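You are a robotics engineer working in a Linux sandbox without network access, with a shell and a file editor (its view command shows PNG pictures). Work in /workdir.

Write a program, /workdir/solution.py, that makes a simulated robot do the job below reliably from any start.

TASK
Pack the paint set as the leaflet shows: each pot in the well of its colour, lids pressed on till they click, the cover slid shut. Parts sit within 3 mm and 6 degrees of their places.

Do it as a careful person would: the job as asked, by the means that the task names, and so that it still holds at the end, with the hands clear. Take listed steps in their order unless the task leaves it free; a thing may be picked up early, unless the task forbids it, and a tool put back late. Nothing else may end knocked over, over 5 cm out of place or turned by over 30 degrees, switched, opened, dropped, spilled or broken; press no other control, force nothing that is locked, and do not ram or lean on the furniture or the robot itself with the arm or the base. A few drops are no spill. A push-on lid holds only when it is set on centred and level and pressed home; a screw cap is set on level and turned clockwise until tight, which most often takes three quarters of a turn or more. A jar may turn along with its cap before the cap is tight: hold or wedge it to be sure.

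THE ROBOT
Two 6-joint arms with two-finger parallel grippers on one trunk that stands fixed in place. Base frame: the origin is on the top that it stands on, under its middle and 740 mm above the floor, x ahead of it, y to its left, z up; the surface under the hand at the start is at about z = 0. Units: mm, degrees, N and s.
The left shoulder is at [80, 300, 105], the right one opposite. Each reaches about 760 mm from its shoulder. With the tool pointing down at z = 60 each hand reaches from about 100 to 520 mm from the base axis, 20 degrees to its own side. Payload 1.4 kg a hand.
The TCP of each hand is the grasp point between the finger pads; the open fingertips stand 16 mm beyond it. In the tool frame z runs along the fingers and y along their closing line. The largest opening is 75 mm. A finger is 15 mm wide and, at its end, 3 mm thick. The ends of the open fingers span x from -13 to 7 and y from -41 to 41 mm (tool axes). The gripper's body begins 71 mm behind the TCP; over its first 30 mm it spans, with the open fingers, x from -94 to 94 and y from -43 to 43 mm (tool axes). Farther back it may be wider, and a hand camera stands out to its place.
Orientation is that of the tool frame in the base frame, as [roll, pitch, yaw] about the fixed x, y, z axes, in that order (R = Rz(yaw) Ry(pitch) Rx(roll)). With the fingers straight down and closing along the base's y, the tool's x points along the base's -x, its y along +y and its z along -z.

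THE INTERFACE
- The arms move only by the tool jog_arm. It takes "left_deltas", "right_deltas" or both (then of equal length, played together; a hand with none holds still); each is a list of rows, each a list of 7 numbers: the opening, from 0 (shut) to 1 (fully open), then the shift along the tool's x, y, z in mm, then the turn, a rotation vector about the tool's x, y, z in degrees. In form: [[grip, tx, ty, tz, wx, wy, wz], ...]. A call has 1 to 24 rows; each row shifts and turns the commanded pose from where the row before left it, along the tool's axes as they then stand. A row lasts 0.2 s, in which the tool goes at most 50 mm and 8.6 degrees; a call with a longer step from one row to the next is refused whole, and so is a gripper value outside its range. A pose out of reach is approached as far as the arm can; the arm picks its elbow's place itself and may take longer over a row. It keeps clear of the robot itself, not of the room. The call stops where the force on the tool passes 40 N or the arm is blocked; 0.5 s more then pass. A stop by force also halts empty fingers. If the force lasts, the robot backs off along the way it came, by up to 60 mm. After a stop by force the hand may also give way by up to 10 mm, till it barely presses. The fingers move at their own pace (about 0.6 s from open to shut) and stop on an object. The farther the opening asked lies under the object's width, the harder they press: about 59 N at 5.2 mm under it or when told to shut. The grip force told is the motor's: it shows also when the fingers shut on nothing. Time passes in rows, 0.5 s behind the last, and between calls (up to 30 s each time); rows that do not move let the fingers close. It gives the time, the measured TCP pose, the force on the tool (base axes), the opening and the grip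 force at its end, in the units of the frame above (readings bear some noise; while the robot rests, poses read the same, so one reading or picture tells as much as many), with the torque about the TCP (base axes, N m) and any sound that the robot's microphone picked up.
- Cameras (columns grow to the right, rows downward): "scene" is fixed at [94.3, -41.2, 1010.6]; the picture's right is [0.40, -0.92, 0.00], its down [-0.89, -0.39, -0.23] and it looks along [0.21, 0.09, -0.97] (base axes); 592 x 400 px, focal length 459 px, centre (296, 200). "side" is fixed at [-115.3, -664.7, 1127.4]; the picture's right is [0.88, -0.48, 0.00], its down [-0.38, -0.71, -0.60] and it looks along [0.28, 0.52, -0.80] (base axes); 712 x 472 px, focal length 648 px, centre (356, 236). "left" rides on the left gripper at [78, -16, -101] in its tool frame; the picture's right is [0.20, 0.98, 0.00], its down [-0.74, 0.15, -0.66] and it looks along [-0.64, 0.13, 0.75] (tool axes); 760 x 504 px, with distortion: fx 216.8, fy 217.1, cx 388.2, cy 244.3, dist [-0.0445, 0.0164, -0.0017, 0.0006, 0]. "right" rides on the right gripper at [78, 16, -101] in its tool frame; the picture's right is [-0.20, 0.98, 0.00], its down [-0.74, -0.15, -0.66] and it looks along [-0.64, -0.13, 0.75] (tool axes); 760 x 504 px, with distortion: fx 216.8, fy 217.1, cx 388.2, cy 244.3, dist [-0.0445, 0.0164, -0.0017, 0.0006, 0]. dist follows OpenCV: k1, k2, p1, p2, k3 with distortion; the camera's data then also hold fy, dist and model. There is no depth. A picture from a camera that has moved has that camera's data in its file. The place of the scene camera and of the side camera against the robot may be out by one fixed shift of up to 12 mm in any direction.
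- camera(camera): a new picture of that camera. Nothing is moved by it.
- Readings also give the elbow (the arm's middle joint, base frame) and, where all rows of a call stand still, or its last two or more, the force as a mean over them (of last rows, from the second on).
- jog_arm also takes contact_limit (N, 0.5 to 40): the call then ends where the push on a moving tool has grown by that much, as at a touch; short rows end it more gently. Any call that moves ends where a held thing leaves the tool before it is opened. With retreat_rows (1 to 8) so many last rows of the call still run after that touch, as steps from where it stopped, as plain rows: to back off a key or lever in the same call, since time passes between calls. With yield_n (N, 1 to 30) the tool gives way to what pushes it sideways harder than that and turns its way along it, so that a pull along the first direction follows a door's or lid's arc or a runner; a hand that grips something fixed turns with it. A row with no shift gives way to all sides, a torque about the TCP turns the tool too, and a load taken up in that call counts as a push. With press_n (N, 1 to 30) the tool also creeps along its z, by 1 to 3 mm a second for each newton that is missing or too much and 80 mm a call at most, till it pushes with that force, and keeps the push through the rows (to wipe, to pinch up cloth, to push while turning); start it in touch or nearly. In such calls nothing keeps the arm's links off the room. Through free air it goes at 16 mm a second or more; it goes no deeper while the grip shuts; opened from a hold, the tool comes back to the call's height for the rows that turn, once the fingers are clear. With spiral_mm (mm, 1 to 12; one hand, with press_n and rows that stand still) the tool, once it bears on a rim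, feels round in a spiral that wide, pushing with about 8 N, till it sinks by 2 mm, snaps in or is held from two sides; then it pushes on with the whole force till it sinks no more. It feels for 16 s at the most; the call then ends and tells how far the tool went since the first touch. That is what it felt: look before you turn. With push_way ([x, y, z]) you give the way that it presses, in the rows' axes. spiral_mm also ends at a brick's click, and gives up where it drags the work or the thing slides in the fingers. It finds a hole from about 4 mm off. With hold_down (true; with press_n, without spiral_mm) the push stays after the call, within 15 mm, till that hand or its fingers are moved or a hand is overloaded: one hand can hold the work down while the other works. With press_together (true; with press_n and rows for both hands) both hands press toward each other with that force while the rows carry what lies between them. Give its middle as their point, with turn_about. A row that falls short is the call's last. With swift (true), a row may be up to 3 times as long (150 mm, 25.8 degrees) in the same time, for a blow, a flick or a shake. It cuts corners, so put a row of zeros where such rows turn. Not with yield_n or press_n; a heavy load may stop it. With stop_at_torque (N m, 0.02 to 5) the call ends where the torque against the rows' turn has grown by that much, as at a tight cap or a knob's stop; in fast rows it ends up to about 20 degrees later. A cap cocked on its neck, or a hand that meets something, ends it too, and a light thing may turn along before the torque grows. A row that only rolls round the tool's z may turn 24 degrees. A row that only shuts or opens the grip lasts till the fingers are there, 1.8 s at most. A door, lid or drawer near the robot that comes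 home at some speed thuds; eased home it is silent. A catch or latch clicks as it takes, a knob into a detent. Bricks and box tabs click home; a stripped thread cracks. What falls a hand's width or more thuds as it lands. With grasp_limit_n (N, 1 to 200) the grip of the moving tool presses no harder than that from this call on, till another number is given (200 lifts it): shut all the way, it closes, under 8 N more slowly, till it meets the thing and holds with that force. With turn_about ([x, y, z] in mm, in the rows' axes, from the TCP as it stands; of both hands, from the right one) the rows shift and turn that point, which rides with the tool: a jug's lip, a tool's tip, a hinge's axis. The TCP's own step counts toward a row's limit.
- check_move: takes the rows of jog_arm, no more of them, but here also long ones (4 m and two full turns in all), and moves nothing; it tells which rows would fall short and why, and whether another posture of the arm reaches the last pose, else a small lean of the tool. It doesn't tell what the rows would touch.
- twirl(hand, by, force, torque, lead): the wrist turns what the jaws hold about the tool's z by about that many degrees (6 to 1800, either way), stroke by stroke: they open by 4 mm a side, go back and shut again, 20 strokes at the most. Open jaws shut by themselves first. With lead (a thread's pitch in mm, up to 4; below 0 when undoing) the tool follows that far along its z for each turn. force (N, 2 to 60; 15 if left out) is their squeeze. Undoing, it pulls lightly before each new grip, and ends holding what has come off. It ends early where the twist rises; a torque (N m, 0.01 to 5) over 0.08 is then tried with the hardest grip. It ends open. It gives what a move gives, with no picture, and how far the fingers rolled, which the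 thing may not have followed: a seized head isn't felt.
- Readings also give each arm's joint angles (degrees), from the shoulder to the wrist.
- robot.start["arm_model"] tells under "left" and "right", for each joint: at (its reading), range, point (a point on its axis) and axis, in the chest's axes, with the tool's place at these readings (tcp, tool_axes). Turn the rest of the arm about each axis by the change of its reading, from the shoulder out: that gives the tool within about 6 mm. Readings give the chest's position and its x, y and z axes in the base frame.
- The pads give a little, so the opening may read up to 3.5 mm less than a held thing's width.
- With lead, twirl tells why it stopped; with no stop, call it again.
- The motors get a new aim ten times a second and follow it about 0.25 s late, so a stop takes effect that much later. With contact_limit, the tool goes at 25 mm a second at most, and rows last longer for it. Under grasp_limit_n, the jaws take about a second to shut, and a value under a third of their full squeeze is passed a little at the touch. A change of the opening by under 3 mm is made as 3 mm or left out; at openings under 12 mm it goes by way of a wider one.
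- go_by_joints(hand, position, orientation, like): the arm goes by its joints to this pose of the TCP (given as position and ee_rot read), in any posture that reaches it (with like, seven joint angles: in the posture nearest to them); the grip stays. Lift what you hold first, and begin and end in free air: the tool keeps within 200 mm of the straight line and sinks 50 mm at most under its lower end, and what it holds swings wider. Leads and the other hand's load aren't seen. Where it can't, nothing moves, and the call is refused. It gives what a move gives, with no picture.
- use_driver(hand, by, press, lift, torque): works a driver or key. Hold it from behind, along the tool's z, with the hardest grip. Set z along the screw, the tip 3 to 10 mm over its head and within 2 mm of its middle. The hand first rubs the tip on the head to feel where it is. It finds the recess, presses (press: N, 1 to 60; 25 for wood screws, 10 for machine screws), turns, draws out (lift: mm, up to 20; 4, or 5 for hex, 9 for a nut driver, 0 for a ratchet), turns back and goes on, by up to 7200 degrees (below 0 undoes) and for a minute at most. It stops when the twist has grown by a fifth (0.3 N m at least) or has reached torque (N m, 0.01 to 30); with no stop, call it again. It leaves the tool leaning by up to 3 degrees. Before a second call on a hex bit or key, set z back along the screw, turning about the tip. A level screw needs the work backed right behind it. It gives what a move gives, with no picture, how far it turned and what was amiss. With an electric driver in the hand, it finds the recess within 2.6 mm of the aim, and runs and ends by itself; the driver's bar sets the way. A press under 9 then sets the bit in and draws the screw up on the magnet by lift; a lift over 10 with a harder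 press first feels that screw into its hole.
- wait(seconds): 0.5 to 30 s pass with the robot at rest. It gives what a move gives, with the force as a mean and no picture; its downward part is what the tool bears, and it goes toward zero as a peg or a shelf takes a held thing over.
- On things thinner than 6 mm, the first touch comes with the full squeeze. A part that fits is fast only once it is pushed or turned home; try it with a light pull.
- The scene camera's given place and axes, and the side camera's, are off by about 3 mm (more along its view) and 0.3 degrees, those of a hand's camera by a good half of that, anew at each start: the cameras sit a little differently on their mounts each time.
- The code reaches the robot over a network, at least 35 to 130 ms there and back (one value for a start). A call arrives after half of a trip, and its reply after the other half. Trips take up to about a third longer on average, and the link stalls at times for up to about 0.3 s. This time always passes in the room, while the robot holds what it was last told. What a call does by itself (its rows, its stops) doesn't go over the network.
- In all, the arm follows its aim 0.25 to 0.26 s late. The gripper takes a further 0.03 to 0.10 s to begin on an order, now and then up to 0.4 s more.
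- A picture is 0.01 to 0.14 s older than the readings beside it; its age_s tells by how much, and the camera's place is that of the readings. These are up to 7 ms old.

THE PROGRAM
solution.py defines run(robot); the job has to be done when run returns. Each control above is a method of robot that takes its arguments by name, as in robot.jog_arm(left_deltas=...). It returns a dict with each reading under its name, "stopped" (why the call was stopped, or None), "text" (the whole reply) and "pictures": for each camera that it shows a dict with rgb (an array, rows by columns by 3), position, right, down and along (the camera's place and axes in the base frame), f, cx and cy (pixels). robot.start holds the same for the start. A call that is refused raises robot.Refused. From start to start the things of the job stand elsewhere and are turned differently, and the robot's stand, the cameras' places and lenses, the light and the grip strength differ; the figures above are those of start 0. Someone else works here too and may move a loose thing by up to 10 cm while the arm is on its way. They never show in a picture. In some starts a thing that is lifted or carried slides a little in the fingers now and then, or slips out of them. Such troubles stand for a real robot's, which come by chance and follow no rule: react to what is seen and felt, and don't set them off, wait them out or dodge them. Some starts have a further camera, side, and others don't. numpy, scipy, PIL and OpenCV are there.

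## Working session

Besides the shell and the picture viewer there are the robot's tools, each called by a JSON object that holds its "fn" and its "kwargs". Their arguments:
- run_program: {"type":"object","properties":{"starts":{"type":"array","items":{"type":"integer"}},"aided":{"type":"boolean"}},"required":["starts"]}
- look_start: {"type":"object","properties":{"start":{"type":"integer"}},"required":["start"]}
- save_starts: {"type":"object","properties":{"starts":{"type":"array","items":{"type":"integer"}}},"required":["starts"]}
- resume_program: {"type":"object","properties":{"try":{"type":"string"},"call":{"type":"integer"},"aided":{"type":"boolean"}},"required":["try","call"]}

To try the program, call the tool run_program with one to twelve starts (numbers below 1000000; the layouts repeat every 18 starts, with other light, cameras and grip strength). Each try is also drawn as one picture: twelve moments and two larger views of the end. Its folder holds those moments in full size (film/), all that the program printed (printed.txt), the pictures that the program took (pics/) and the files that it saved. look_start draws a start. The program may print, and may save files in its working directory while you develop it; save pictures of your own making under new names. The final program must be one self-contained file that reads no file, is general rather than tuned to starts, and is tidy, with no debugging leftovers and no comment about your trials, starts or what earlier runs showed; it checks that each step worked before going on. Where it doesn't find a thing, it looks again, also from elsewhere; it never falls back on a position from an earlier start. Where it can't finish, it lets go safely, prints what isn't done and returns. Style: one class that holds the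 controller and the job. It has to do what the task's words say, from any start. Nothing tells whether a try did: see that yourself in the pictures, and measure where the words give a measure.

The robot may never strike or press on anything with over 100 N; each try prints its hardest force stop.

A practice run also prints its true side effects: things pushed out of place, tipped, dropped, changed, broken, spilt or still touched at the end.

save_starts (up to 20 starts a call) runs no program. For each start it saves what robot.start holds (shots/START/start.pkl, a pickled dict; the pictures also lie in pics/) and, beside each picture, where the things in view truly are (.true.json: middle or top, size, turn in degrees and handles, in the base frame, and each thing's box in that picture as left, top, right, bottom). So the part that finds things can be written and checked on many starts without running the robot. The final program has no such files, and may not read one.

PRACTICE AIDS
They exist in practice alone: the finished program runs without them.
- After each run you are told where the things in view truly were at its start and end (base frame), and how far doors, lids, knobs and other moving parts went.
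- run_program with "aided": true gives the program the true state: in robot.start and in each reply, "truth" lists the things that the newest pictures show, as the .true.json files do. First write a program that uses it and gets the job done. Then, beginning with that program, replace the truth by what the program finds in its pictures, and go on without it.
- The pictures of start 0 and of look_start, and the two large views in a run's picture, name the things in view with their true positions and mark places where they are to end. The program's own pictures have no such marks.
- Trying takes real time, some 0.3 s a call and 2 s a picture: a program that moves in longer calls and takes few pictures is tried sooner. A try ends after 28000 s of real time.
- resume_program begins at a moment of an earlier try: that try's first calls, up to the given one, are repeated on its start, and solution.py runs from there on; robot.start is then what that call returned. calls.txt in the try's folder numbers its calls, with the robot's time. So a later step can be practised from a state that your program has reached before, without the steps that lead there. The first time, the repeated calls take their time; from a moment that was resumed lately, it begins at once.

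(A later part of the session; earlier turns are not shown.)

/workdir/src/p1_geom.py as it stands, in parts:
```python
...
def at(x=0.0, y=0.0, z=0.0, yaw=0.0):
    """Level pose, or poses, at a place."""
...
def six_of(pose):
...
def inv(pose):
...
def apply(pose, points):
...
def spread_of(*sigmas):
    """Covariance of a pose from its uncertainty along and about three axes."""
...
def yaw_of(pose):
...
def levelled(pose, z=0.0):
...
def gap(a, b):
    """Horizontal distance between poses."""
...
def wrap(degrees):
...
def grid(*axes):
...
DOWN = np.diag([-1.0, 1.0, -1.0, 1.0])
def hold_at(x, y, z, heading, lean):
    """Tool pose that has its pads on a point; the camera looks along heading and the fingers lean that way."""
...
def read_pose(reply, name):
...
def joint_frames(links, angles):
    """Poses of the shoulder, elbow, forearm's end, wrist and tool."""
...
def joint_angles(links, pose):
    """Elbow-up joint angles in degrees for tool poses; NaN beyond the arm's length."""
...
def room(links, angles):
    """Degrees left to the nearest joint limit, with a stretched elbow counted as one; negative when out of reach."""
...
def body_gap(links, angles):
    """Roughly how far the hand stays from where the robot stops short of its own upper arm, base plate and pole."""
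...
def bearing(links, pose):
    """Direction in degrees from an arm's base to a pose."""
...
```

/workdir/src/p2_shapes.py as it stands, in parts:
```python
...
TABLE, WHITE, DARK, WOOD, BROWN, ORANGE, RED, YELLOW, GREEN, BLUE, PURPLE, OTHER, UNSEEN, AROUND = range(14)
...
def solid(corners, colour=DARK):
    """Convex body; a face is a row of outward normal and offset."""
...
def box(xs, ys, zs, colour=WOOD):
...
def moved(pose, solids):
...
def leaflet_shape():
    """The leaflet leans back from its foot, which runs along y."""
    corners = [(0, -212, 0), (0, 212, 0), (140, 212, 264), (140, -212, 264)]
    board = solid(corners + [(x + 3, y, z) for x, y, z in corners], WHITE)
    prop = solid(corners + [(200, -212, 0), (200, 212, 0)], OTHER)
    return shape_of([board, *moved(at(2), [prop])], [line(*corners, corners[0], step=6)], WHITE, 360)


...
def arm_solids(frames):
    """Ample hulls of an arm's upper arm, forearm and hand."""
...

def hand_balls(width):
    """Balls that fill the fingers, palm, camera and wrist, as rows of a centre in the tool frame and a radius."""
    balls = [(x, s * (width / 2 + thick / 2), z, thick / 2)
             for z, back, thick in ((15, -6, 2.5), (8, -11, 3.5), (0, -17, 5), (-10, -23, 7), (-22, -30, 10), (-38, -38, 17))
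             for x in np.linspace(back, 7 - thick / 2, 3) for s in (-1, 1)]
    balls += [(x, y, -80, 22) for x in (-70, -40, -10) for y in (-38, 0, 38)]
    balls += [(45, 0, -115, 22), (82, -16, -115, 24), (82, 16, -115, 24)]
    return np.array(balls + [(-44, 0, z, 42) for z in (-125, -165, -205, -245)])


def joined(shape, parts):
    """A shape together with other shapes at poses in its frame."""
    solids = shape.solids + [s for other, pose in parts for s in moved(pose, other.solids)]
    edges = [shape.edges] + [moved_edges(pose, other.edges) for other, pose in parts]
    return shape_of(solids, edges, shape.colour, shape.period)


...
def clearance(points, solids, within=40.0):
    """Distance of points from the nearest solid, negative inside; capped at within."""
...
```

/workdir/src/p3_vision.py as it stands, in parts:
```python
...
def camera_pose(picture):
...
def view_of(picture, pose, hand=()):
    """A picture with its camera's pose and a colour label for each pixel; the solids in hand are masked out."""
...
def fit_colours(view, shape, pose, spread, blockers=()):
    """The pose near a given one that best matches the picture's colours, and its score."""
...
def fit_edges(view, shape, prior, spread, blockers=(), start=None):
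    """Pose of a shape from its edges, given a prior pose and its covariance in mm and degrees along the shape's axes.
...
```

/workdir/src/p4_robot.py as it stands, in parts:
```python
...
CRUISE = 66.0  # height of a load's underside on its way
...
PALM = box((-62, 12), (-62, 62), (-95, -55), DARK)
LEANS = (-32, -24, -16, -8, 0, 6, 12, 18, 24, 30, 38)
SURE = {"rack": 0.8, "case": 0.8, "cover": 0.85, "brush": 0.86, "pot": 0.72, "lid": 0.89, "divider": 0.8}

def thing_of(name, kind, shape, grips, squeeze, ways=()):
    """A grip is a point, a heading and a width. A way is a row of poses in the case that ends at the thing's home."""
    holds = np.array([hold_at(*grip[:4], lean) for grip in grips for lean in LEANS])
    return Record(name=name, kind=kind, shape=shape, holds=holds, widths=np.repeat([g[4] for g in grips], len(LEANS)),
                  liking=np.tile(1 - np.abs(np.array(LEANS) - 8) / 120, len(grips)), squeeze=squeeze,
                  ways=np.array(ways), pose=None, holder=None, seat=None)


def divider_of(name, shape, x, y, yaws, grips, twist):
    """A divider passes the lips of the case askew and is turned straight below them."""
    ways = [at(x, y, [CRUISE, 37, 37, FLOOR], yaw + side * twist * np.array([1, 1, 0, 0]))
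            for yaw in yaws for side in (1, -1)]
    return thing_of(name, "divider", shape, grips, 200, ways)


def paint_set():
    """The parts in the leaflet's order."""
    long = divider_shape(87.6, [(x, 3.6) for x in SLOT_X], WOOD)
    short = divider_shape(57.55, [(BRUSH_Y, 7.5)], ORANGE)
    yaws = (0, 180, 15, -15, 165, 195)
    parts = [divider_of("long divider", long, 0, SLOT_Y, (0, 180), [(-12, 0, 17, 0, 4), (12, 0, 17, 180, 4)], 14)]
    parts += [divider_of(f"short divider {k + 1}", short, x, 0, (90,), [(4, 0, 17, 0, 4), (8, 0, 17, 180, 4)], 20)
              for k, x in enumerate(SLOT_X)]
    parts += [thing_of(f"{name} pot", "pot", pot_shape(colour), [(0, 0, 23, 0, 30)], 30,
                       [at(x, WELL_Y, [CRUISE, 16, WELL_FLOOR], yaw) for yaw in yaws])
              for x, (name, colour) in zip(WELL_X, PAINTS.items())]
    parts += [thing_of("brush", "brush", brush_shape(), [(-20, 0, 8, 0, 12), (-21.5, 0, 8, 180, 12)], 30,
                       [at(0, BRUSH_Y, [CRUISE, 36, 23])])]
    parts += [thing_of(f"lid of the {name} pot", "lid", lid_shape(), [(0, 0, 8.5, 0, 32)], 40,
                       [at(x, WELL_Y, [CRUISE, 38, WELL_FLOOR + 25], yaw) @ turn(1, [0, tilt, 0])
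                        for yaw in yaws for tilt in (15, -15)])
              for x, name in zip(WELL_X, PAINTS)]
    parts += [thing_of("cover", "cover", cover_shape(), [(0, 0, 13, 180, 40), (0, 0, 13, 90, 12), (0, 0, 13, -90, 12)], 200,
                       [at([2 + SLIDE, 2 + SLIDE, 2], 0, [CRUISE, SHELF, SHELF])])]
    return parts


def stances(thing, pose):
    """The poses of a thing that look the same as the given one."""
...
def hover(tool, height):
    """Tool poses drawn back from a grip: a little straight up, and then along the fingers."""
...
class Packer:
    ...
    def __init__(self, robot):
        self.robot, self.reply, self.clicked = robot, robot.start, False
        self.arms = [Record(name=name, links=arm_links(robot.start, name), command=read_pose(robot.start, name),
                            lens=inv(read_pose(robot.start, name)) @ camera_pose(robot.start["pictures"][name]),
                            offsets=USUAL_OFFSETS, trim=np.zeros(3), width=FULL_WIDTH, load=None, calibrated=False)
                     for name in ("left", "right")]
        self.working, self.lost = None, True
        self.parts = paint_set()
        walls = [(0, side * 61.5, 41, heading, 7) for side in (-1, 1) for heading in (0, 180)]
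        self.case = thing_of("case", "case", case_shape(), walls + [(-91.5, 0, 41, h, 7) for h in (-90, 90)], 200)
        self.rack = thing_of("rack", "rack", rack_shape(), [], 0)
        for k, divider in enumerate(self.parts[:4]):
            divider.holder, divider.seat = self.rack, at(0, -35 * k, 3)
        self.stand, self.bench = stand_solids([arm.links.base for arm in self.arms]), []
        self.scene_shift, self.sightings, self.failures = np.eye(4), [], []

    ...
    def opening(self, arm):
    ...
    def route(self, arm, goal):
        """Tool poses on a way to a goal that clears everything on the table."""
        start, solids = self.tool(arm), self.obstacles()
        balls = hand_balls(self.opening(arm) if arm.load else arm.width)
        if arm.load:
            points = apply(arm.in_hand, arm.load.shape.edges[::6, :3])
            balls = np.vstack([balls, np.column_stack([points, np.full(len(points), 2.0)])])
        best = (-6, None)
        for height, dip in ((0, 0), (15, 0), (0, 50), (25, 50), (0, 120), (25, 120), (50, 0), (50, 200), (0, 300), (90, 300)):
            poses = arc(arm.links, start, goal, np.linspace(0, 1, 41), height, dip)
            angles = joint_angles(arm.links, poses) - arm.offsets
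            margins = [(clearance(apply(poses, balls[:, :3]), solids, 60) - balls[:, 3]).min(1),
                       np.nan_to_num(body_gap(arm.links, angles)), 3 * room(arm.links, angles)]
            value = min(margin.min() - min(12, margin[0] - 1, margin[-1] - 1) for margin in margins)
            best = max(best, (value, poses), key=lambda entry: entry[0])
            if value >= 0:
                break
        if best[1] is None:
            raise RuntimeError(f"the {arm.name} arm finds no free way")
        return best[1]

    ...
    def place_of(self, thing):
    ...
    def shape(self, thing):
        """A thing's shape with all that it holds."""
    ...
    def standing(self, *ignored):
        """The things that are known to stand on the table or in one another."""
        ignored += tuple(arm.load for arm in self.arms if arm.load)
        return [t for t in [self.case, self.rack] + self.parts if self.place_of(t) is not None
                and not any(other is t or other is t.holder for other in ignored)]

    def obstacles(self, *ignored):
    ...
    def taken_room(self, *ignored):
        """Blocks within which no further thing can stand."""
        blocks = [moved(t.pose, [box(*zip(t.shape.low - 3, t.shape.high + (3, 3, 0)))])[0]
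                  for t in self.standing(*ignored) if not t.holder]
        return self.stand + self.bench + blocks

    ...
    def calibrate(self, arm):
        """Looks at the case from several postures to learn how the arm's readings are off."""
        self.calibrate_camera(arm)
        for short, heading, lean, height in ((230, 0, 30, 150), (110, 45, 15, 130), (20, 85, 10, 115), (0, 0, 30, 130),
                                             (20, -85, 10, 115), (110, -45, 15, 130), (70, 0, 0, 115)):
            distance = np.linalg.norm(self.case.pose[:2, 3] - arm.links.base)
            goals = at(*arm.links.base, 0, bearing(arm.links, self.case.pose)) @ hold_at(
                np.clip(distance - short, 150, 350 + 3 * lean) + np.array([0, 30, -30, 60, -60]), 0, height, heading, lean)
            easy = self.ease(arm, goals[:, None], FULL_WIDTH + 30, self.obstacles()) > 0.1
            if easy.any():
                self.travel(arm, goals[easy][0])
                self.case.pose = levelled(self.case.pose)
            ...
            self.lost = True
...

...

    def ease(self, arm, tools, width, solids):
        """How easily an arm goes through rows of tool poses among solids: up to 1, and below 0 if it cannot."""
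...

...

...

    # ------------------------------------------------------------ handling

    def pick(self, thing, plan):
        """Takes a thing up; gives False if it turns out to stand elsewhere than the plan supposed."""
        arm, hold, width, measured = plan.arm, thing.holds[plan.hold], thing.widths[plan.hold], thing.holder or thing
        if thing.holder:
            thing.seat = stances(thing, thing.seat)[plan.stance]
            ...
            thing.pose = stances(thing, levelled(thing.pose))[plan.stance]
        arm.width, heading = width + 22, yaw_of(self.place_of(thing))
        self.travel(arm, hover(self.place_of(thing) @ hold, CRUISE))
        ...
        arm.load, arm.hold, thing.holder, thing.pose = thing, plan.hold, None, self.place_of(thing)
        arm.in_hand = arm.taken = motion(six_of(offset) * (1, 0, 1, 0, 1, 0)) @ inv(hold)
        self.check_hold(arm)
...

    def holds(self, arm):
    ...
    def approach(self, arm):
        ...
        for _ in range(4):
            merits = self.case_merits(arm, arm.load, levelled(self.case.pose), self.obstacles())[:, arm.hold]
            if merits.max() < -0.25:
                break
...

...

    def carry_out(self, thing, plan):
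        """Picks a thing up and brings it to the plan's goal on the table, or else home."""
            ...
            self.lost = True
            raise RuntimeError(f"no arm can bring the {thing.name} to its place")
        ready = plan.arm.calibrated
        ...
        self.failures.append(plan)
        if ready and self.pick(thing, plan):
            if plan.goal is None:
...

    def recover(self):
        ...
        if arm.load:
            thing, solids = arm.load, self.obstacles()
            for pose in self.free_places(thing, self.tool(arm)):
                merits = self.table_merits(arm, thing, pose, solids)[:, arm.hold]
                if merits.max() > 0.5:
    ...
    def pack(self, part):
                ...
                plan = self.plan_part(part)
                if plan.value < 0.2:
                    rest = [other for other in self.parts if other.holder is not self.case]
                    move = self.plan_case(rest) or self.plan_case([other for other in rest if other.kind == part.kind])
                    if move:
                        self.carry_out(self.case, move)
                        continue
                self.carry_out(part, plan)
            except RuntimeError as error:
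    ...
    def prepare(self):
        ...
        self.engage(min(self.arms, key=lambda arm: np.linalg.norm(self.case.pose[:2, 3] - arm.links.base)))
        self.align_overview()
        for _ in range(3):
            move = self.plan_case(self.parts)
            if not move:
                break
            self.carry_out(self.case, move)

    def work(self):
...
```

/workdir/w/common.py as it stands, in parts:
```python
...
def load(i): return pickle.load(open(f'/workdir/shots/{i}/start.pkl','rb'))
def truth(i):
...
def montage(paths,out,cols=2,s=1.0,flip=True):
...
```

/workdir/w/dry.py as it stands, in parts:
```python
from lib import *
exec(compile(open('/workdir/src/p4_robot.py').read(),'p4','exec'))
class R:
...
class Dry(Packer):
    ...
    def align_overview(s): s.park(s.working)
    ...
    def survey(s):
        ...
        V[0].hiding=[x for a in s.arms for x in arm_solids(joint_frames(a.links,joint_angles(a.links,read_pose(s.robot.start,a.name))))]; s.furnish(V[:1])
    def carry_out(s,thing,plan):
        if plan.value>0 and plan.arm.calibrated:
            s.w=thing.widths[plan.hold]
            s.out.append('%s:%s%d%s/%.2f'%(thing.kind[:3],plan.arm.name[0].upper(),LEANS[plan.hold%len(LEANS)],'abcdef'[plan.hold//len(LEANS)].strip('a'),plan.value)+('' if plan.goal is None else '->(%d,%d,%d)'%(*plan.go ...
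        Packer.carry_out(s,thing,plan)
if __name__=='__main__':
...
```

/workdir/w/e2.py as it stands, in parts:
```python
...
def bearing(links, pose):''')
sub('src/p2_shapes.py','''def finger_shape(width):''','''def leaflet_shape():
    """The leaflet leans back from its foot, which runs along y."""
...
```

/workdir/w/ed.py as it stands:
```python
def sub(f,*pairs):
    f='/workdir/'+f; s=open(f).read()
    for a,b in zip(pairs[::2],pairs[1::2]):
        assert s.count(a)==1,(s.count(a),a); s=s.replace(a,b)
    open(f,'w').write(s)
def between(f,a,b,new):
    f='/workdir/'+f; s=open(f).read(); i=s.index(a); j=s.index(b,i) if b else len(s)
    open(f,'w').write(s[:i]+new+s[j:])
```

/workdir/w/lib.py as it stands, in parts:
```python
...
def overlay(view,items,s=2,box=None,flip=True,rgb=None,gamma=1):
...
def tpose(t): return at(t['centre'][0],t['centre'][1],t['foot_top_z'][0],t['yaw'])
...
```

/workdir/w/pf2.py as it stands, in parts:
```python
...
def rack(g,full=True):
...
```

View /workdir/w/m.png

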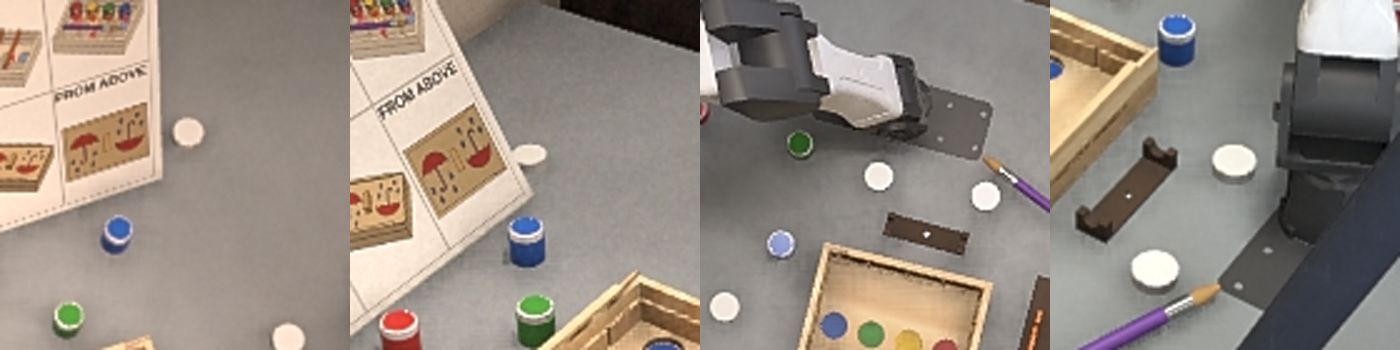

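```bash
cd /workdir/w; python - <<'E'
from ed import *
f='src/p4_robot.py'
between('src/p2_shapes.py','def hand_balls','def joined','''def hand_balls(width):
    """Centres in the tool frame and radii of balls that fill the fingers, palm, camera and wrist, at openings."""
    balls = [(x, s * thick / 2, z, thick / 2, s / 2)
             for z, back, thick in ((15, -6, 2.5), (8, -11, 3.5), (0, -17, 5), (-10, -23, 7), (-22, -30, 10), (-38, -38, 17))
             for x in np.linspace(back, 7 - thick / 2, 3) for s in (-1, 1)]
    balls += [(x, y, -80, 24, 0) for x in (-70, -40, -10) for y in (-38, 0, 38)]
    balls += [(45, 0, -115, 24, 0), (82, -16, -115, 26, 0), (82, 16, -115, 26, 0)]
    balls = np.array(balls + [(-44, 0, z, 46, 0) for z in (-125, -165, -205, -245)])
    return balls[:, :3] + np.multiply.outer(width, np.outer(balls[:, 4], (0, 1, 0))), balls[:, 3]


''')
sub('src/p2_shapes.py','''    prop = solid(corners + [(200, -212, 0), (200, 212, 0)], OTHER)''','''    prop = solid(np.array(corners + [(200, -212, 0), (200, 212, 0)]) * (1, 0.9, 1), OTHER)''',
'def joined(','''def block_of(shape, pose):
    """A block a little larger than a shape at a pose."""
    return moved(pose, [box(*zip(shape.low - 3, shape.high + (3, 3, 0)))])[0]


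def footprint(shape):
    """Points that fill a shape's outline just above the table."""
    return grid(*[np.linspace(a, b, int((b - a) / 35) + 2) for a, b in zip(shape.low[:2], shape.high[:2])], [3])


def joined(''')
between(f,'def thing_of','def divider_of','''def thing_of(name, kind, shape, grips, squeeze, ways=(), asides=(0,)):
    """A grip is a point, a heading and a width. A way is a row of poses in the case that ends at the thing's home.

    A thing in a tight spot may be taken with the hand aside, so that one closing finger draws it over.
    """
    x, y, z, heading, width, aside, lean = np.reshape([(*g, a, n) for g in grips for a in asides for n in LEANS], (-1, 7)).T
    return Record(name=name, kind=kind, shape=shape, holds=hold_at(x, y, z, heading, lean), widths=width,
                  asides=at(0, aside), openings=width + np.maximum(22, 2 * np.abs(aside) + 7), squeeze=squeeze,
                  liking=1 - np.abs(lean - 8) / 120 - np.abs(aside) / 32, ways=np.array(ways),
                  pose=None, holder=None, seat=None)


''')
sub(f,'''                        for yaw in yaws for tilt in (15, -15)])''','''                        for yaw in yaws for tilt in (15, -15)], (0, 18, -18))''',
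'''        balls = hand_balls(self.opening(arm) if arm.load else arm.width)
''','''        centres, radii = hand_balls(self.opening(arm) if arm.load else arm.width)
''',
'''            balls = np.vstack([balls, np.column_stack([points, np.full(len(points), 2.0)])])''',
'''            centres, radii = np.vstack([centres, points]), np.append(radii, np.full(len(points), 2.0))''',
'(clearance(apply(poses, balls[:, :3]), solids, 60) - balls[:, 3]).min(1)','(clearance(apply(poses, centres), solids, 60) - radii).min(1)',
'''        ignored += tuple(arm.load for arm in self.arms if arm.load)
''','''        ignored = [thing for thing in [*ignored, *(arm.load for arm in self.arms)] if thing]
''',
'''        blocks = [moved(t.pose, [box(*zip(t.shape.low - 3, t.shape.high + (3, 3, 0)))])[0]
                  for t in self.standing(*ignored) if not t.holder]
        return self.stand + self.bench + blocks''','''        return self.stand + self.bench + [block_of(t.shape, t.pose) for t in self.standing(*ignored) if not t.holder]''',
'self.obstacles()) > 0.1','self.obstacles()) > 0.2')
between(f,'    def ease(','    # ------------------------------------------------------------ handling','''    def ease(self, arm, tools, widths, solids):
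        """How easily an arm goes through rows of tool poses among solids: 1 is at ease, 0.1 tight and 0 impossible."""
        grade = lambda margin, *marks: np.interp(margin, marks, (0, 0.1, 1))
        angles = joint_angles(arm.links, tools) - arm.offsets
        ease = grade(room(arm.links, angles).min(-1), 2, 5, 20)
        fit = ease > 0
        if fit.any():
            centres, radii = hand_balls(np.broadcast_to(widths, fit.shape)[fit, None])
            free = (clearance(apply(tools[fit], centres), solids, 55) - radii - 0.08 * radii * (radii > 15)).min((1, 2))
            ease[fit] = np.min([ease[fit], grade(free, -4, 0.5, 4.5), grade(body_gap(arm.links, angles[fit]).min(1), -3, 6, 18)], 0)
        return ease

    def merits(self, arm, thing, tools, airborne, widths, solids):
        """Ease of handling a thing, for each way and hold; at the first poses of a way the thing itself needs room."""
        merits = self.ease(arm, tools, widths, solids)
        fit = merits > 0
        if fit.any():
            loads = (tools[:, :, :airborne] @ inv(thing.holds)[:, None])[fit]
            free = clearance(apply(loads, thing.shape.edges[::6, :3]), solids, 15).min((1, 2))
            merits[fit] = np.minimum(merits[fit], np.clip((free - 2) / 5, 0, 1))
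        return merits

    def table_merits(self, thing, pose):
        """Merits of taking a thing from a pose or leaving it there, for each arm, stance and hold."""
        grips = stances(thing, pose)[:, None] @ thing.holds @ thing.asides
        tools, solids = np.stack([hover(grips, CRUISE), hover(grips, 44), grips], 2), self.obstacles(thing, thing.holder)
        return np.array([self.merits(arm, thing, tools, 2, thing.openings, solids)
                         * (1 - np.abs(wrap(yaw_of(grips @ DOWN) - bearing(arm.links, pose))) / 900) for arm in self.arms])

    def case_merits(self, part, pose, solids):
        """Merits of bringing a part home in the case at a pose, for each arm, way and hold."""
        tools = levelled(pose) @ part.ways[:, None] @ part.holds[:, None]
        return np.array([self.merits(arm, part, tools, 1, part.widths + 7, solids) for arm in self.arms])

    def best_plan(self, thing, takes, puts):
        """Chooses the arm and the hold from their merits at both ends, and shuns those that have failed."""
        values = np.minimum(takes.max(1), puts.max(1)) * thing.liking
        for arm, row in zip(self.arms, values):
            row *= 1 if arm is self.working else 0.9
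            for failed in self.failures:
                if failed.arm is arm and failed.thing is thing:
                    row *= np.interp(np.abs(np.arange(len(row)) - failed.hold), (0, 2), (0.6, 1))
        side, hold = np.unravel_index(values.argmax(), values.shape)
        return Record(thing=thing, value=values.max(), arm=self.arms[side], hold=hold, goal=None,
                      stance=takes[side, :, hold].argmax(), way=puts[side, :, hold].argmax())

    def free_places(self, thing, centre, movable=()):
        """Poses on the table with room for a thing: first those near centre, with few of the movable things in the way."""
        step = 25 if thing is self.case else 35
        poses = at(*grid(range(60, 500, step), range(-750, 450, step), [0], range(0, thing.shape.period or 1, 15)).T)
        crowded = lambda blocks: clearance(apply(poses, footprint(thing.shape)), blocks, 25).min(1) < 18
        poses = poses[~crowded(self.taken_room(thing, *movable))]
        cost = gap(poses, centre) + np.abs(wrap(yaw_of(poses) - yaw_of(centre))) * (thing is self.case)
        return poses[np.argsort(cost + sum(150 * crowded([block_of(t.shape, t.pose)]) for t in movable))]

    def plan_shift(self, thing, places, use):
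        """A plan to set a thing down at one of some places; use rates a place, and may stop at a given lower bound."""
        takes = self.table_merits(thing, levelled(thing.pose))
        best, most = self.best_plan(thing, takes, 0 * takes), self.best_plan(thing, takes, takes).value
        for pose in places:
            if best.value >= 0.85 * min(0.75, most):
                break
            plan = self.best_plan(thing, takes, self.table_merits(thing, pose))
            if plan.value > best.value:
                plan.value, plan.goal = min(plan.value, use(pose, best.value)), stances(thing, pose)[plan.way]
                best = max(best, plan, key=lambda entry: entry.value)
        return best

    def plan_part(self, part):
        """A plan to bring a part home, or else to a place from where that can be done."""
        puts = self.case_merits(part, self.case.pose, self.obstacles(part))
        direct = lambda pose: self.best_plan(part, self.table_merits(part, pose), puts)
        plan = direct(levelled(self.place_of(part), part.seat[2, 3] if part.holder else 0))
        if plan.value < TIGHT and part.kind != "divider" and puts.max() > 1.5 * plan.value:
            relay = self.plan_shift(part, self.free_places(part, at(280, 0))[:1000], lambda pose, _: direct(pose).value)
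            return relay if relay.value > 1.5 * plan.value else plan
        return plan

    def plan_case(self, parts):
        """If some of the parts cannot be brought home: a plan to move the case, or a thing that is in its way."""
        loose = [part for part in self.standing() if not part.holder and part.kind not in ("case", "rack")]
        fixed, order = self.obstacles(self.case, *loose), list(parts)
        takes = {part.name: self.table_merits(part, self.place_of(part)) for part in parts if part.holder}

        def use(pose, bound):
            least, solids = 1.0, fixed + moved(pose, self.case.shape.solids)
            for part in order:
                puts = self.case_merits(part, pose, solids)
                least = min(least, self.best_plan(part, takes.get(part.name, puts), puts).value)
                if least <= bound:
                    order.sort(key=lambda other: other is not part)
                    break
            return least

        now = use(levelled(self.case.pose), 0.0)
        if now >= TIGHT:
            return None
        movable = [part for part in loose if part.kind in ("pot", "lid", "brush")]
        plan = self.plan_shift(self.case, self.free_places(self.case, self.case.pose, movable)[:1000], use)
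        if plan.value <= 1.5 * now:
            return None
        apart = lambda t, pose: clearance(apply(plan.goal, footprint(self.case.shape)), [block_of(t.shape, pose)]).min()
        for thing in movable:
            if apart(thing, thing.pose) < 17:
                return self.plan_shift(thing, self.free_places(thing, thing.pose), lambda pose, _: apart(thing, pose) > 35)
        return plan

''')
sub(f,'LEANS = (','TIGHT = 0.25  # merit of a plan below which a better one is sought\nLEANS = (',
'''    def pick(self, thing, plan):''','''    def pick(self, plan):''',
'''        arm, hold, width, measured = plan.arm, thing.holds[plan.hold], thing.widths[plan.hold], thing.holder or thing
''','''        arm, thing = plan.arm, plan.thing
        hold, measured = thing.holds[plan.hold] @ thing.asides[plan.hold], thing.holder or thing
''','arm.width, heading = width + 22,','arm.width, heading = thing.openings[plan.hold],',
'(1, 0, 1, 0, 1, 0)) @ inv(hold)','(1, 0, 1, 0, 1, 0)) @ inv(thing.holds[plan.hold])',
'''            merits = self.case_merits(arm, arm.load, levelled(self.case.pose), self.obstacles())[:, arm.hold]
            if merits.max() < -0.25:''','''            merits = self.case_merits(arm.load, self.case.pose, self.obstacles())[arm.side, :, arm.hold]
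            if merits.max() <= 0:''',
'Record(name=name, links=','Record(name=name, side=side, links=','for name in ("left", "right")]','for side, name in enumerate(("left", "right"))]',
'def carry_out(self, thing, plan):','def carry_out(self, plan):','bring the {thing.name} to its place','bring the {plan.thing.name} to its place','self.pick(thing, plan)','self.pick(plan)',
'''            thing, solids = arm.load, self.obstacles()
''','''            thing = arm.load
''','self.table_merits(arm, thing, pose, solids)[:, arm.hold]','self.table_merits(thing, pose)[arm.side, :, arm.hold]',
'''                if plan.value < 0.2:
                    rest = [other for other in self.parts if other.holder is not self.case]
                    move = self.plan_case(rest) or self.plan_case([other for other in rest if other.kind == part.kind])
                    if move:
                        self.carry_out(self.case, move)
                        continue
                self.carry_out(part, plan)''','''                rest = [other for other in self.parts if other.holder is not self.case]
                if plan.value < TIGHT:
                    plan = self.plan_case(rest) or self.plan_case([p for p in rest if p.kind == part.kind]) or plan
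                elif rest == self.parts:
                    plan = self.plan_case(rest) or plan
                self.carry_out(plan)''',
'''        self.align_overview()
        for _ in range(3):
            move = self.plan_case(self.parts)
            if not move:
                break
            self.carry_out(self.case, move)
''','''        self.align_overview()
''','elif rest == self.parts:','elif part is self.parts[0]:')
sub('w/dry.py','def carry_out(s,thing,plan):\n','def carry_out(s,plan):\n        thing=plan.thing\n','Packer.carry_out(s,thing,plan)','Packer.carry_out(s,plan)')
E
cat > dryall.sh <<'E'
export OMP_NUM_THREADS=1; timeout 560 python dry.py $1 0 1 2 3 4 5 6 7 8 > d1.txt 2>&1 &
timeout 560 python dry.py $1 9 10 11 12 13 14 15 16 17 > d2.txt 2>&1; wait; cat d1.txt d2.txt | grep -v "is packed" | uniq
E
sh dryall.sh 0
```

```text
0 CALl15 div:L6/0.98 div:L6/0.98 div:L6/0.97 div:L12/0.94 CALr15 pot:R30/0.81 pot:L12/0.87 pot:L24/0.86 pot:L18/0.92 bru:L12/0.54 lid:L12/0.96 lid:R30/0.68 lid:R18/0.91 lid:R18/0.92 cov:R12/0.81 | calls 309 4s
1 CALr14 div:R30/0.76 div:R24/0.81 div:R18/0.86 div:R12/0.91 pot:R18/0.56 pot:R30/0.65 pot:R24/0.62 pot:R24/0.65 bru:R6b/0.87 lid:R24/0.85 CALl15 lid:L30/0.82 lid:R24/0.76 lid:R24/0.82 cov:R12b/0.88 | calls 308 4s
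2 CALr15 cas:R18e/0.64->(335,-50,165) CALl15 div:L12/0.95 div:L24/0.84 div:L18/0.88 div:L12/0.92 pot:R24/0.75 pot:R18/0.91 pot:R18/0.92 pot:R12/0.96 bru:R12b/0.64 lid:R24/0.87 lid:R24/0.82 lid:R6/0.98 lid:R12/0.95 cov:R6/0.94 | calls 322 8s
3 CALl15 cas:L18/0.80->(360,25,-59) div:L12/0.96 div:L12/0.96 div:L18/0.90 div:L24/0.84 pot:L18/0.91 CALr15 pot:R24/0.62 pot:L18/0.82 pot:L18/0.91 bru:R18b/0.36 lid:L24/0.78 lid:L24/0.87 lid:L18/0.91 lid:R30/0.73 cov:R12b/0.87 | calls 335 8s
4 CALl15 div:L18/0.91 div:L18/0.91 div:L12/0.95 div:L12/0.94 CALr15 pot:R30/0.82 pot:R18/0.83 pot:R18/0.91 pot:R12/0.97 bru:R38b/0.29->(270,-50,-59) bru:R18b/0.40 lid:R24/0.85 lid:R18/0.91 lid:R12/0.96 lid:R12/0.96 cov:R12/0.83 | calls 316 5s
5 CALr15 CALl15 lid:L12/0.94->(445,125,-30) cas:L30c/0.64->(385,-25,-90) div:L18/0.90 div:L12/0.90 div:L18/0.88 div:L24/0.83 pot:R24/0.75 pot:R24/0.86 pot:R18/0.90 pot:R18/0.92 bru:R12b/0.64 lid:R24/0.84 lid:R30/0.81 lid:L30/0.71 lid:R12/0.86 cov:R12/0.94 | calls 339 12s
6 CALr14 div:R12/0.92 div:R6/0.94 div:R6/0.94 div:R6/0.95 pot:R24/0.86 pot:R12/0.87 pot:R12/0.87 pot:R18/0.92 bru:R0/0.88 lid:R6/0.79 lid:R6/0.98 lid:R38c/0.04 lid:R6/0.98 cov:R12b/0.89 | calls 280 5s
7 CALr14 div:R6/0.94 div:R6/0.94 div:R6/0.95 div:R6/0.96 pot:R18/0.85 pot:R12/0.96 pot:R12/0.92 pot:R18/0.92 bru:R0/0.72 lid:R12/0.96 lid:R6/0.98 lid:R12/0.96 lid:R12/0.96 cov:R18b/0.90 | calls 285 4s
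brush: no arm can bring the brush to its place
Not done: brush, lid of the red pot, lid of the yellow pot, lid of the green pot, lid of the blue pot, cover
8 CALr15 CALl15 div:L12/0.95 div:L12/0.94 div:L12/0.93 div:L18/0.88 pot:L18/0.91 pot:R12/0.87 pot:R18/0.91 pot:R12/0.90 | calls 185 4s
9 CALr15 CALl15 div:L12b/0.95 div:L12/0.94 div:L18/0.88 div:L24/0.82 pot:L18/0.91 pot:R12/0.87 pot:R12/0.96 pot:R12/0.97 bru:L12/0.58 lid:R12/0.87 lid:R6/0.90 lid:R12/0.96 lid:R6/0.97 cov:R6/0.94 | calls 308 4s
10 CALr15 CALl15 div:L18/0.90 div:L12/0.94 div:L18/0.88 div:L18/0.88 pot:R24/0.78 pot:R18/0.88 pot:R12/0.96 pot:R12/0.97 bru:R6b/0.78 lid:L30/0.73 lid:R30/0.71 lid:R12/0.93 lid:R6/0.97 cov:R12b/0.95 | calls 310 4s
11 CALr15 CALl15 div:L18b/0.88 div:L18/0.87 div:L24/0.80 div:R12/0.82 pot:R18/0.71 pot:R18/0.92 pot:R12/0.97 pot:R12/0.96 bru:R12/0.67->(60,90,165) bru:R0b/0.68 lid:R12/0.96 lid:R6/0.81 lid:R6/0.98 lid:R12/0.96 cov:R6b/0.95 | calls 321 7s
brush: no arm can bring the brush to its place
Not done: brush, lid of the red pot, lid of the yellow pot, lid of the green pot, lid of the blue pot, cover
12 CALl15 div:L6/0.98 div:L6/0.98 div:L6/0.97 div:L12/0.94 CALr15 pot:R24/0.82 pot:R24/0.87 pot:R18/0.90 pot:R18/0.89 | calls 184 4s
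13 CALl15 div:L6/0.98 div:L12/0.96 div:L6/0.97 div:L6/0.96 pot:L24/0.87 pot:L12/0.96 CALr15 pot:R24/0.83 pot:L12/0.86 bru:L30b/0.77->(270,-15,180) bru:L6b/0.81 lid:L12/0.94 lid:L12/0.97 lid:L18/0.91 lid:R24/0.78 cov:R30/0.80 | calls 324 5s
14 CALr14 div:R12/0.91 div:R12/0.91 div:R6/0.93 div:R6/0.94 pot:R24/0.87 pot:R12/0.96 pot:R0/0.30 pot:R12/0.78 bru:R0b/0.88 lid:R-24b/0.01 [gap -2 room 12] [gap -2 room 25] [gap -4 room 9] lid:R6/0.83 lid:R6/0.98 lid:R6/0.98 cov:R24b/0.81 | calls 282 6s
15 CALl15 div:L12/0.96 div:L18/0.91 div:L12/0.95 div:L6/0.96 pot:L24/0.86 pot:L24/0.87 pot:L18/0.91 pot:L12/0.96 CALr15 bru:R6b/0.64->(235,-50,165) bru:L6b/0.63 lid:L18/0.87 lid:L24/0.86 lid:R18/0.82 lid:R18/0.91 cov:R18/0.91 | calls 325 6s
16 CALr15 CALl15 div:L12b/0.95 div:L12/0.94 div:L12/0.93 div:L18/0.88 pot:L12/0.97 pot:R12/0.84 pot:R18/0.91 pot:R12/0.64 bru:L12/0.58 lid:R12/0.85 lid:R12/0.96 lid:R6/0.98 lid:R6/0.98 cov:R6b/0.96 | calls 311 5s
17 CALr14 cas:R12d/0.87->(335,-400,-165) div:R6/0.94 div:R6/0.94 div:R6/0.95 div:R6/0.96 pot:R24/0.86 pot:R12/0.96 pot:R30/0.79 pot:R12/0.92 bru:R6/0.68->(270,-15,-14) bru:R0b/0.70 lid:R12c/0.26 lid:R12/0.96 lid:R6/0.98 lid:R12/0.95 cov:R12b/0.82 | calls 313 7s
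```

```bash
cd /workdir/w; cat > dbg.py <<'E'
from dry import *
def mk(i):
    r=R(); r.start=load(i); s=Dry(r); s.i=i; s.out=[]; s.noise=0; s.rng=np.random.default_rng(0); s.survey(); return s
def why(s,thing,arm,pose=None,ign=(),n=5):
    pose=thing.pose if pose is None else pose
    grips=stances(thing,pose)[:,None]@thing.holds@thing.asides; tools=np.stack([hover(grips,CRUISE),hover(grips,44),grips],2)
    a=joint_angles(arm.links,tools)-arm.offsets; rm=room(arm.links,a).min(-1); bg=np.nan_to_num(body_gap(arm.links,a),nan=-99); bgm=bg.min(-1)
    c,r=hand_balls(thing.openings[:,None]); radii=r*np.where(r>15,1.08,1); S=s.obstacles(thing,*ign); P=apply(tools,c)
    fr=(clearance(P,S,55)-radii); f=fr.min((2,3)); g=lambda m,*k:np.interp(m,(-200,*k),(-1,0,.1,1))
    v=np.min([g(rm,2,5,20),g(bgm,-3,6,18),g(f,-4,.5,4.5)],0)
    for k in np.argsort(-v.ravel())[:n]:
        i,j=np.unravel_index(k,v.shape); st,b=np.unravel_index(fr[i,j].argmin(),fr[i,j].shape)
        print('  %.2f head %d lean %d aside %d room %.0f free %.1f'%(v[i,j],yaw_of(grips[i,j]@DOWN),LEANS[j%len(LEANS)],thing.asides[j,1,3],rm[i,j],f[i,j]),'gap',bg[i,j].round(),'st',st,'ball',c[j,0,b].round(),'at',P[i,j,st,b].round(),a[i,j,2].round())
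if __name__=='__main__':
    s=mk(8); print(s.bench[-2].corners[:2]); why(s,s.parts[8],s.arms[1])
    s=mk(12); print(s.bench[-2].corners[:2]); why(s,s.parts[8],s.arms[0])
    s=mk(14); print(14); why(s,s.parts[9],s.arms[1],ign=s.parts[:9]); print('no case'); why(s,s.parts[9],s.arms[1],ign=[s.case]+s.parts[:9])
    s=mk(6); print(6); why(s,s.parts[11],s.arms[1],ign=s.parts[:9])
    s=mk(17); print(17); why(s,s.parts[9],s.arms[1],ign=s.parts[:9])
E
python dbg.py
```

```text
[[ 456.78 -272.67    0.  ]
 [ 457.92  151.33    0.  ]]
  -0.10 head 95 lean -8 aside 0 room 1 free -23.9 gap [142. 152. 157.] st 2 ball [-70. -38. -80.] at [500. -67.  87.] [ 28. -42.  51.  -5.  -7.  67.]
  -0.10 head 95 lean 0 aside 0 room 6 free -23.9 gap [158. 157. 156.] st 2 ball [-10. -38. -80.] at [ 507. -139.   98.] [ 25. -46.  55.  -9.  -0.  70.]
  -0.10 head -85 lean 18 aside 0 room -1 free -23.9 gap [131. 142. 156.] st 2 ball [-10.  38. -80.] at [ 506. -132.   97.] [  21.  -47.   56.   -4.  -17. -107.]
  -0.11 head 95 lean 6 aside 0 room 9 free -24.9 gap [157. 157. 156.] st 2 ball [-10. -38. -80.] at [ 508. -148.   99.] [ 23. -49.  59. -12.   6.  72.]
  -0.11 head -85 lean 12 aside 0 room 3 free -24.9 gap [142. 152. 156.] st 2 ball [-10.  38. -80.] at [ 507. -141.   98.] [  19.  -49.   60.   -7.  -12. -104.]
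[[ 489.06 -138.39    0.  ]
 [ 475.24  285.39    0.  ]]
  -0.01 head -85 lean 12 aside 0 room 14 free -6.9 gap [157. 157. 156.] st 2 ball [-10.  38. -80.] at [508. 180.  98.] [-19. -51.  63. -16. -11. -66.]
  -0.01 head -85 lean 18 aside 0 room 18 free -6.9 gap [157. 157. 157.] st 2 ball [-10.  38. -80.] at [508. 189.  97.] [-16. -54.  67. -20. -17. -68.]
  -0.01 head -85 lean 6 aside 0 room 11 free -6.9 gap [157. 157. 156.] st 2 ball [-70.  38. -80.] at [514. 111. 105.] [-21. -49.  59. -13.  -5. -64.]
  -0.01 head 95 lean 0 aside 0 room 11 free -6.9 gap [156. 155. 154.] st 2 ball [-10. -38. -80.] at [508. 183.  98.] [-12. -54.  69. -14.  -0. 107.]
  -0.01 head 95 lean 6 aside 0 room 8 free -6.9 gap [148. 156. 155.] st 2 ball [-10. -38. -80.] at [509. 173.  99.] [-14. -52.  65. -10.   6. 110.]
14
  0.08 head -82 lean -32 aside 18 room 7 free -0.2 gap [19. 17.  7.] st 2 ball [ 6. 39. 15.] at [ 196. -291.    7.] [-49. -88. 130. -14.  17. -29.]
  0.04 head -82 lean -24 aside 18 room 9 free -0.2 gap [10. 11.  0.] st 2 ball [ 6. 39. 15.] at [ 196. -291.    6.] [-45. -98. 133. -15.  14. -35.]
  -0.00 head -67 lean -32 aside 0 room 6 free -4.1 gap [20. 15.  7.] st 2 ball [  82.  -16. -115.] at [ 125. -309.  158.] [-44. -86. 129. -13.  12. -20.]
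  -0.00 head -67 lean -24 aside 18 room 9 free -4.2 gap [19. 18. 13.] st 2 ball [-0. 39. 15.] at [ 192. -282.    4.] [-36. -94. 130. -15.  12. -29.]
  -0.00 head -67 lean -16 aside 18 room 10 free -4.2 gap [10. 12.  2.] st 2 ball [-0. 39. 15.] at [ 193. -283.    4.] [ -32. -104.  133.  -16.    9.  -34.]
no case
  0.08 head -82 lean -32 aside 18 room 7 free -0.2 gap [19. 17.  7.] st 2 ball [ 6. 39. 15.] at [ 196. -291.    7.] [-49. -88. 130. -14.  17. -29.]
  0.08 head -36 lean -32 aside 0 room 5 free -0.5 gap [30. 22.  8.] st 2 ball [-10.  30. -10.] at [ 174. -293.   20.] [-25. -81. 124. -11.   7. -11.]
  0.08 head -22 lean -32 aside 18 room 4 free 0.5 gap [32. 25. 11.] st 2 ball [-17.  40.   0.] at [ 181. -260.    8.] [-10. -80. 122. -10.   6. -10.]
  0.06 head -7 lean -32 aside 18 room 4 free 5.3 gap [26. 18.  3.] st 0 ball [ -44.    0. -125.] at [ 285. -306.  166.] [ -1. -80. 121. -10.   3.  -5.]
  0.04 head -52 lean -32 aside 0 room 5 free -2.1 gap [31. 25. 14.] st 2 ball [  82.  -16. -115.] at [ 126. -313.  158.] [-34. -83. 126. -12.   9. -15.]
6
  0.25 head 29 lean 38 aside -18 room 7 free 1.5 gap [162. 162. 163.] st 2 ball [-38.  46. -38.] at [ 545. -508.   70.] [-33. -29.  28. -19.  33.  56.]
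  0.06 head -136 lean -32 aside -18 room 8 free -1.2 gap [159. 160. 161.] st 2 ball [  6. -39.  15.] at [ 524. -487.    7.] [-38. -31.  39. -13.  32. -99.]
  0.03 head 29 lean 38 aside 18 room 28 free -2.5 gap [163. 163. 163.] st 2 ball [-17.  40.   0.] at [ 536. -479.   27.] [-31. -41.  49. -30.  32.  54.]
  0.02 head 29 lean 38 aside 0 room 22 free -3.0 gap [162. 163. 163.] st 2 ball [-30.  32. -22.] at [ 546. -503.   52.] [-32. -36.  40. -25.  33.  55.]
  0.01 head 13 lean 38 aside 0 room 42 free -3.5 gap [161. 161. 160.] st 2 ball [-38.  36. -38.] at [ 550. -498.   70.] [-30. -43.  54. -40.  26.  38.]
17
  0.85 head 1 lean 6 aside -18 room 18 free 5.3 gap [35. 27. 21.] st 0 ball [ -44.    0. -125.] at [ 166. -412.  213.] [ -46. -113.  133.  -23.    4.   48.]
  0.82 head 1 lean 0 aside -18 room 17 free 5.3 gap [40. 35. 24.] st 0 ball [ -44.    0. -125.] at [ 186. -411.  210.] [ -42. -108.  131.  -22.   -0.   44.]
  0.80 head -103 lean 6 aside 18 room 17 free 5.3 gap [34. 23. 15.] st 0 ball [ -44.    0. -125.] at [ 153. -422.  213.] [ -53. -113.  133.  -23.   -5.  -50.]
  0.78 head 16 lean 0 aside -18 room 16 free 5.3 gap [36. 27. 20.] st 0 ball [ -44.    0. -125.] at [ 188. -399.  210.] [ -38. -110.  131.  -22.   -0.   55.]
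  0.75 head -103 lean 0 aside 18 room 17 free 5.3 gap [40. 22. 15.] st 0 ball [ -44.    0. -125.] at [ 149. -442.  210.] [ -58. -108.  131.  -22.   -0.  -45.]
```

```bash
cd /workdir/w; cat > lf.py <<'E'
from dbg import *
ims=[]
for i in range(18):
    r=R(); r.start=st=load(i); s=Dry(r); T=truth(i); rack=levelled(tpose([t for t in T if t['name']=='long divider'][0])); L=leaflet_shape(); o=[]
    H=[x for a in s.arms for x in arm_solids(joint_frames(a.links,joint_angles(a.links,read_pose(st,a.name))))]
    for k in('scene','side'):
        p=st['pictures'][k]; v=view_of(p,camera_pose(p))
        pose,sc=fit_colours(v,L,rack@at(217,-243),spread_of(25,55,0,0,0,3),H); f=fit_edges(v,L,pose,spread_of(6,6,4,.5,.5,1),H)
        o.append('%s col %s %.2f edge %s n%d %.2f'%(k,six_of(inv(rack)@pose)[[0,1,5]].round(),sc,six_of(inv(rack)@f.pose)[[0,1,2,4,5]].round(),f.count,f.share))
        if i in(8,12): ims.append(overlay(v,[(L,f.pose,H)],1,None,False))
    print(i,*o)
montage(ims,'m.png',2,1,False)
E
python lf.py
```

```text
0 scene col [ 222. -253.    5.] 0.72 edge [ 234. -235.   -3.    2.    0.] n164 0.78 side col [ 250. -226.    0.] 0.80 edge [ 248. -217.   -5.    1.   -2.] n188 0.98
1 scene col [ 196. -223.   -2.] 0.61 edge [ 217. -226.    4.   -0.    1.] n101 0.79 side col [ 229. -230.    7.] 0.80 edge [ 227. -232.    4.    2.    2.] n228 0.98
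2 scene col [ 255. -282.    4.] 0.73 edge [ 244. -287.    6.    1.    3.] n198 0.86 side col [ 257. -297.    2.] 0.72 edge [ 257. -306.   -3.    1.    2.] n173 0.99
3 scene col [ 258. -255.    0.] 0.69 edge [ 250. -255.   -0.    3.    3.] n223 0.94 side col [ 237. -248.    0.] 0.66 edge [ 246. -261.   -5.    1.    2.] n155 0.98
4 scene col [ 236. -271.    4.] 0.75 edge [ 240. -265.   -5.    2.    1.] n195 0.85 side col [ 243. -243.   -2.] 0.76 edge [ 249. -240.   -7.    2.    0.] n168 0.99
5 scene col [ 217. -301.    5.] 0.69 edge [ 220. -291.   -4.    1.    1.] n151 0.79 side col [ 234. -300.    1.] 0.77 edge [ 232. -305.   -0.    1.   -0.] n212 0.96
6 scene col [ 213. -235.   -3.] 0.68 edge [ 227. -251.    6.    1.   -1.] n168 0.99 side col [ 252. -264.    1.] 0.82 edge [ 245. -261.    7.    1.   -1.] n242 1.00
7 scene col [ 239. -294.    5.] 0.68 edge [ 238. -290.    5.    1.    3.] n157 0.97 side col [ 258. -227.   -1.] 0.74 edge [ 264. -226.    1.    1.   -0.] n242 0.53
8 scene col [ 164. -274.    0.] 0.64 edge [ 163. -273.    2.   -0.   -0.] n154 0.41 side col [ 251. -273.   -1.] 0.75 edge [ 247. -274.    2.    1.   -4.] n205 0.99
9 scene col [ 190. -159.    1.] 0.65 edge [ 219. -159.    1.    1.    1.] n141 1.00 side col [ 238. -167.    3.] 0.69 edge [ 233. -160.   -1.    1.    1.] n168 0.99
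10 scene col [ 223. -317.    1.] 0.75 edge [ 210. -314.    1.    0.   -1.] n180 0.83 side col [ 233. -280.   -4.] 0.70 edge [ 222. -273.   -4.    1.   -1.] n151 0.88
11 scene col [ 235. -334.    3.] 0.79 edge [ 228. -308.   -7.   -0.    2.] n209 0.79 side col [ 232. -311.    2.] 0.74 edge [ 225. -308.    3.    1.    2.] n199 0.91
12 scene col [ 188. -238.    1.] 0.65 edge [ 188. -238.    0.   -0.    2.] n111 0.59 side col [ 244. -258.    0.] 0.56 edge [ 250. -266.   -2.    2.    1.] n102 1.00
13 scene col [ 206. -279.    4.] 0.66 edge [ 247. -266.   -3.    1.    1.] n148 0.84 side col [ 262. -245.    2.] 0.75 edge [ 263. -241.   -9.    1.   -0.] n167 0.97
14 scene col [ 191. -300.    2.] 0.76 edge [ 188. -294.   10.    3.   -0.] n242 1.00 side col [ 207. -319.    1.] 0.79 edge [ 202. -316.    2.    1.   -1.] n242 0.99
15 scene col [ 247. -227.   -2.] 0.74 edge [ 229. -223.   15.    2.   -3.] n164 0.64 side col [ 277. -258.    7.] 0.52 edge [ 279. -246.   -4.    1.    4.] n91 0.99
16 scene col [ 252. -316.   -0.] 0.81 edge [ 237. -325.    6.    1.    3.] n226 0.97 side col [ 240. -333.    5.] 0.80 edge [ 236. -333.    1.    1.    3.] n242 1.00
17 scene col [ 242. -191.    2.] 0.79 edge [ 236. -192.    7.    0.    1.] n242 0.99 side col [ 239. -223.    1.] 0.75 edge [ 232. -210.    9.    2.    1.] n242 0.90
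```

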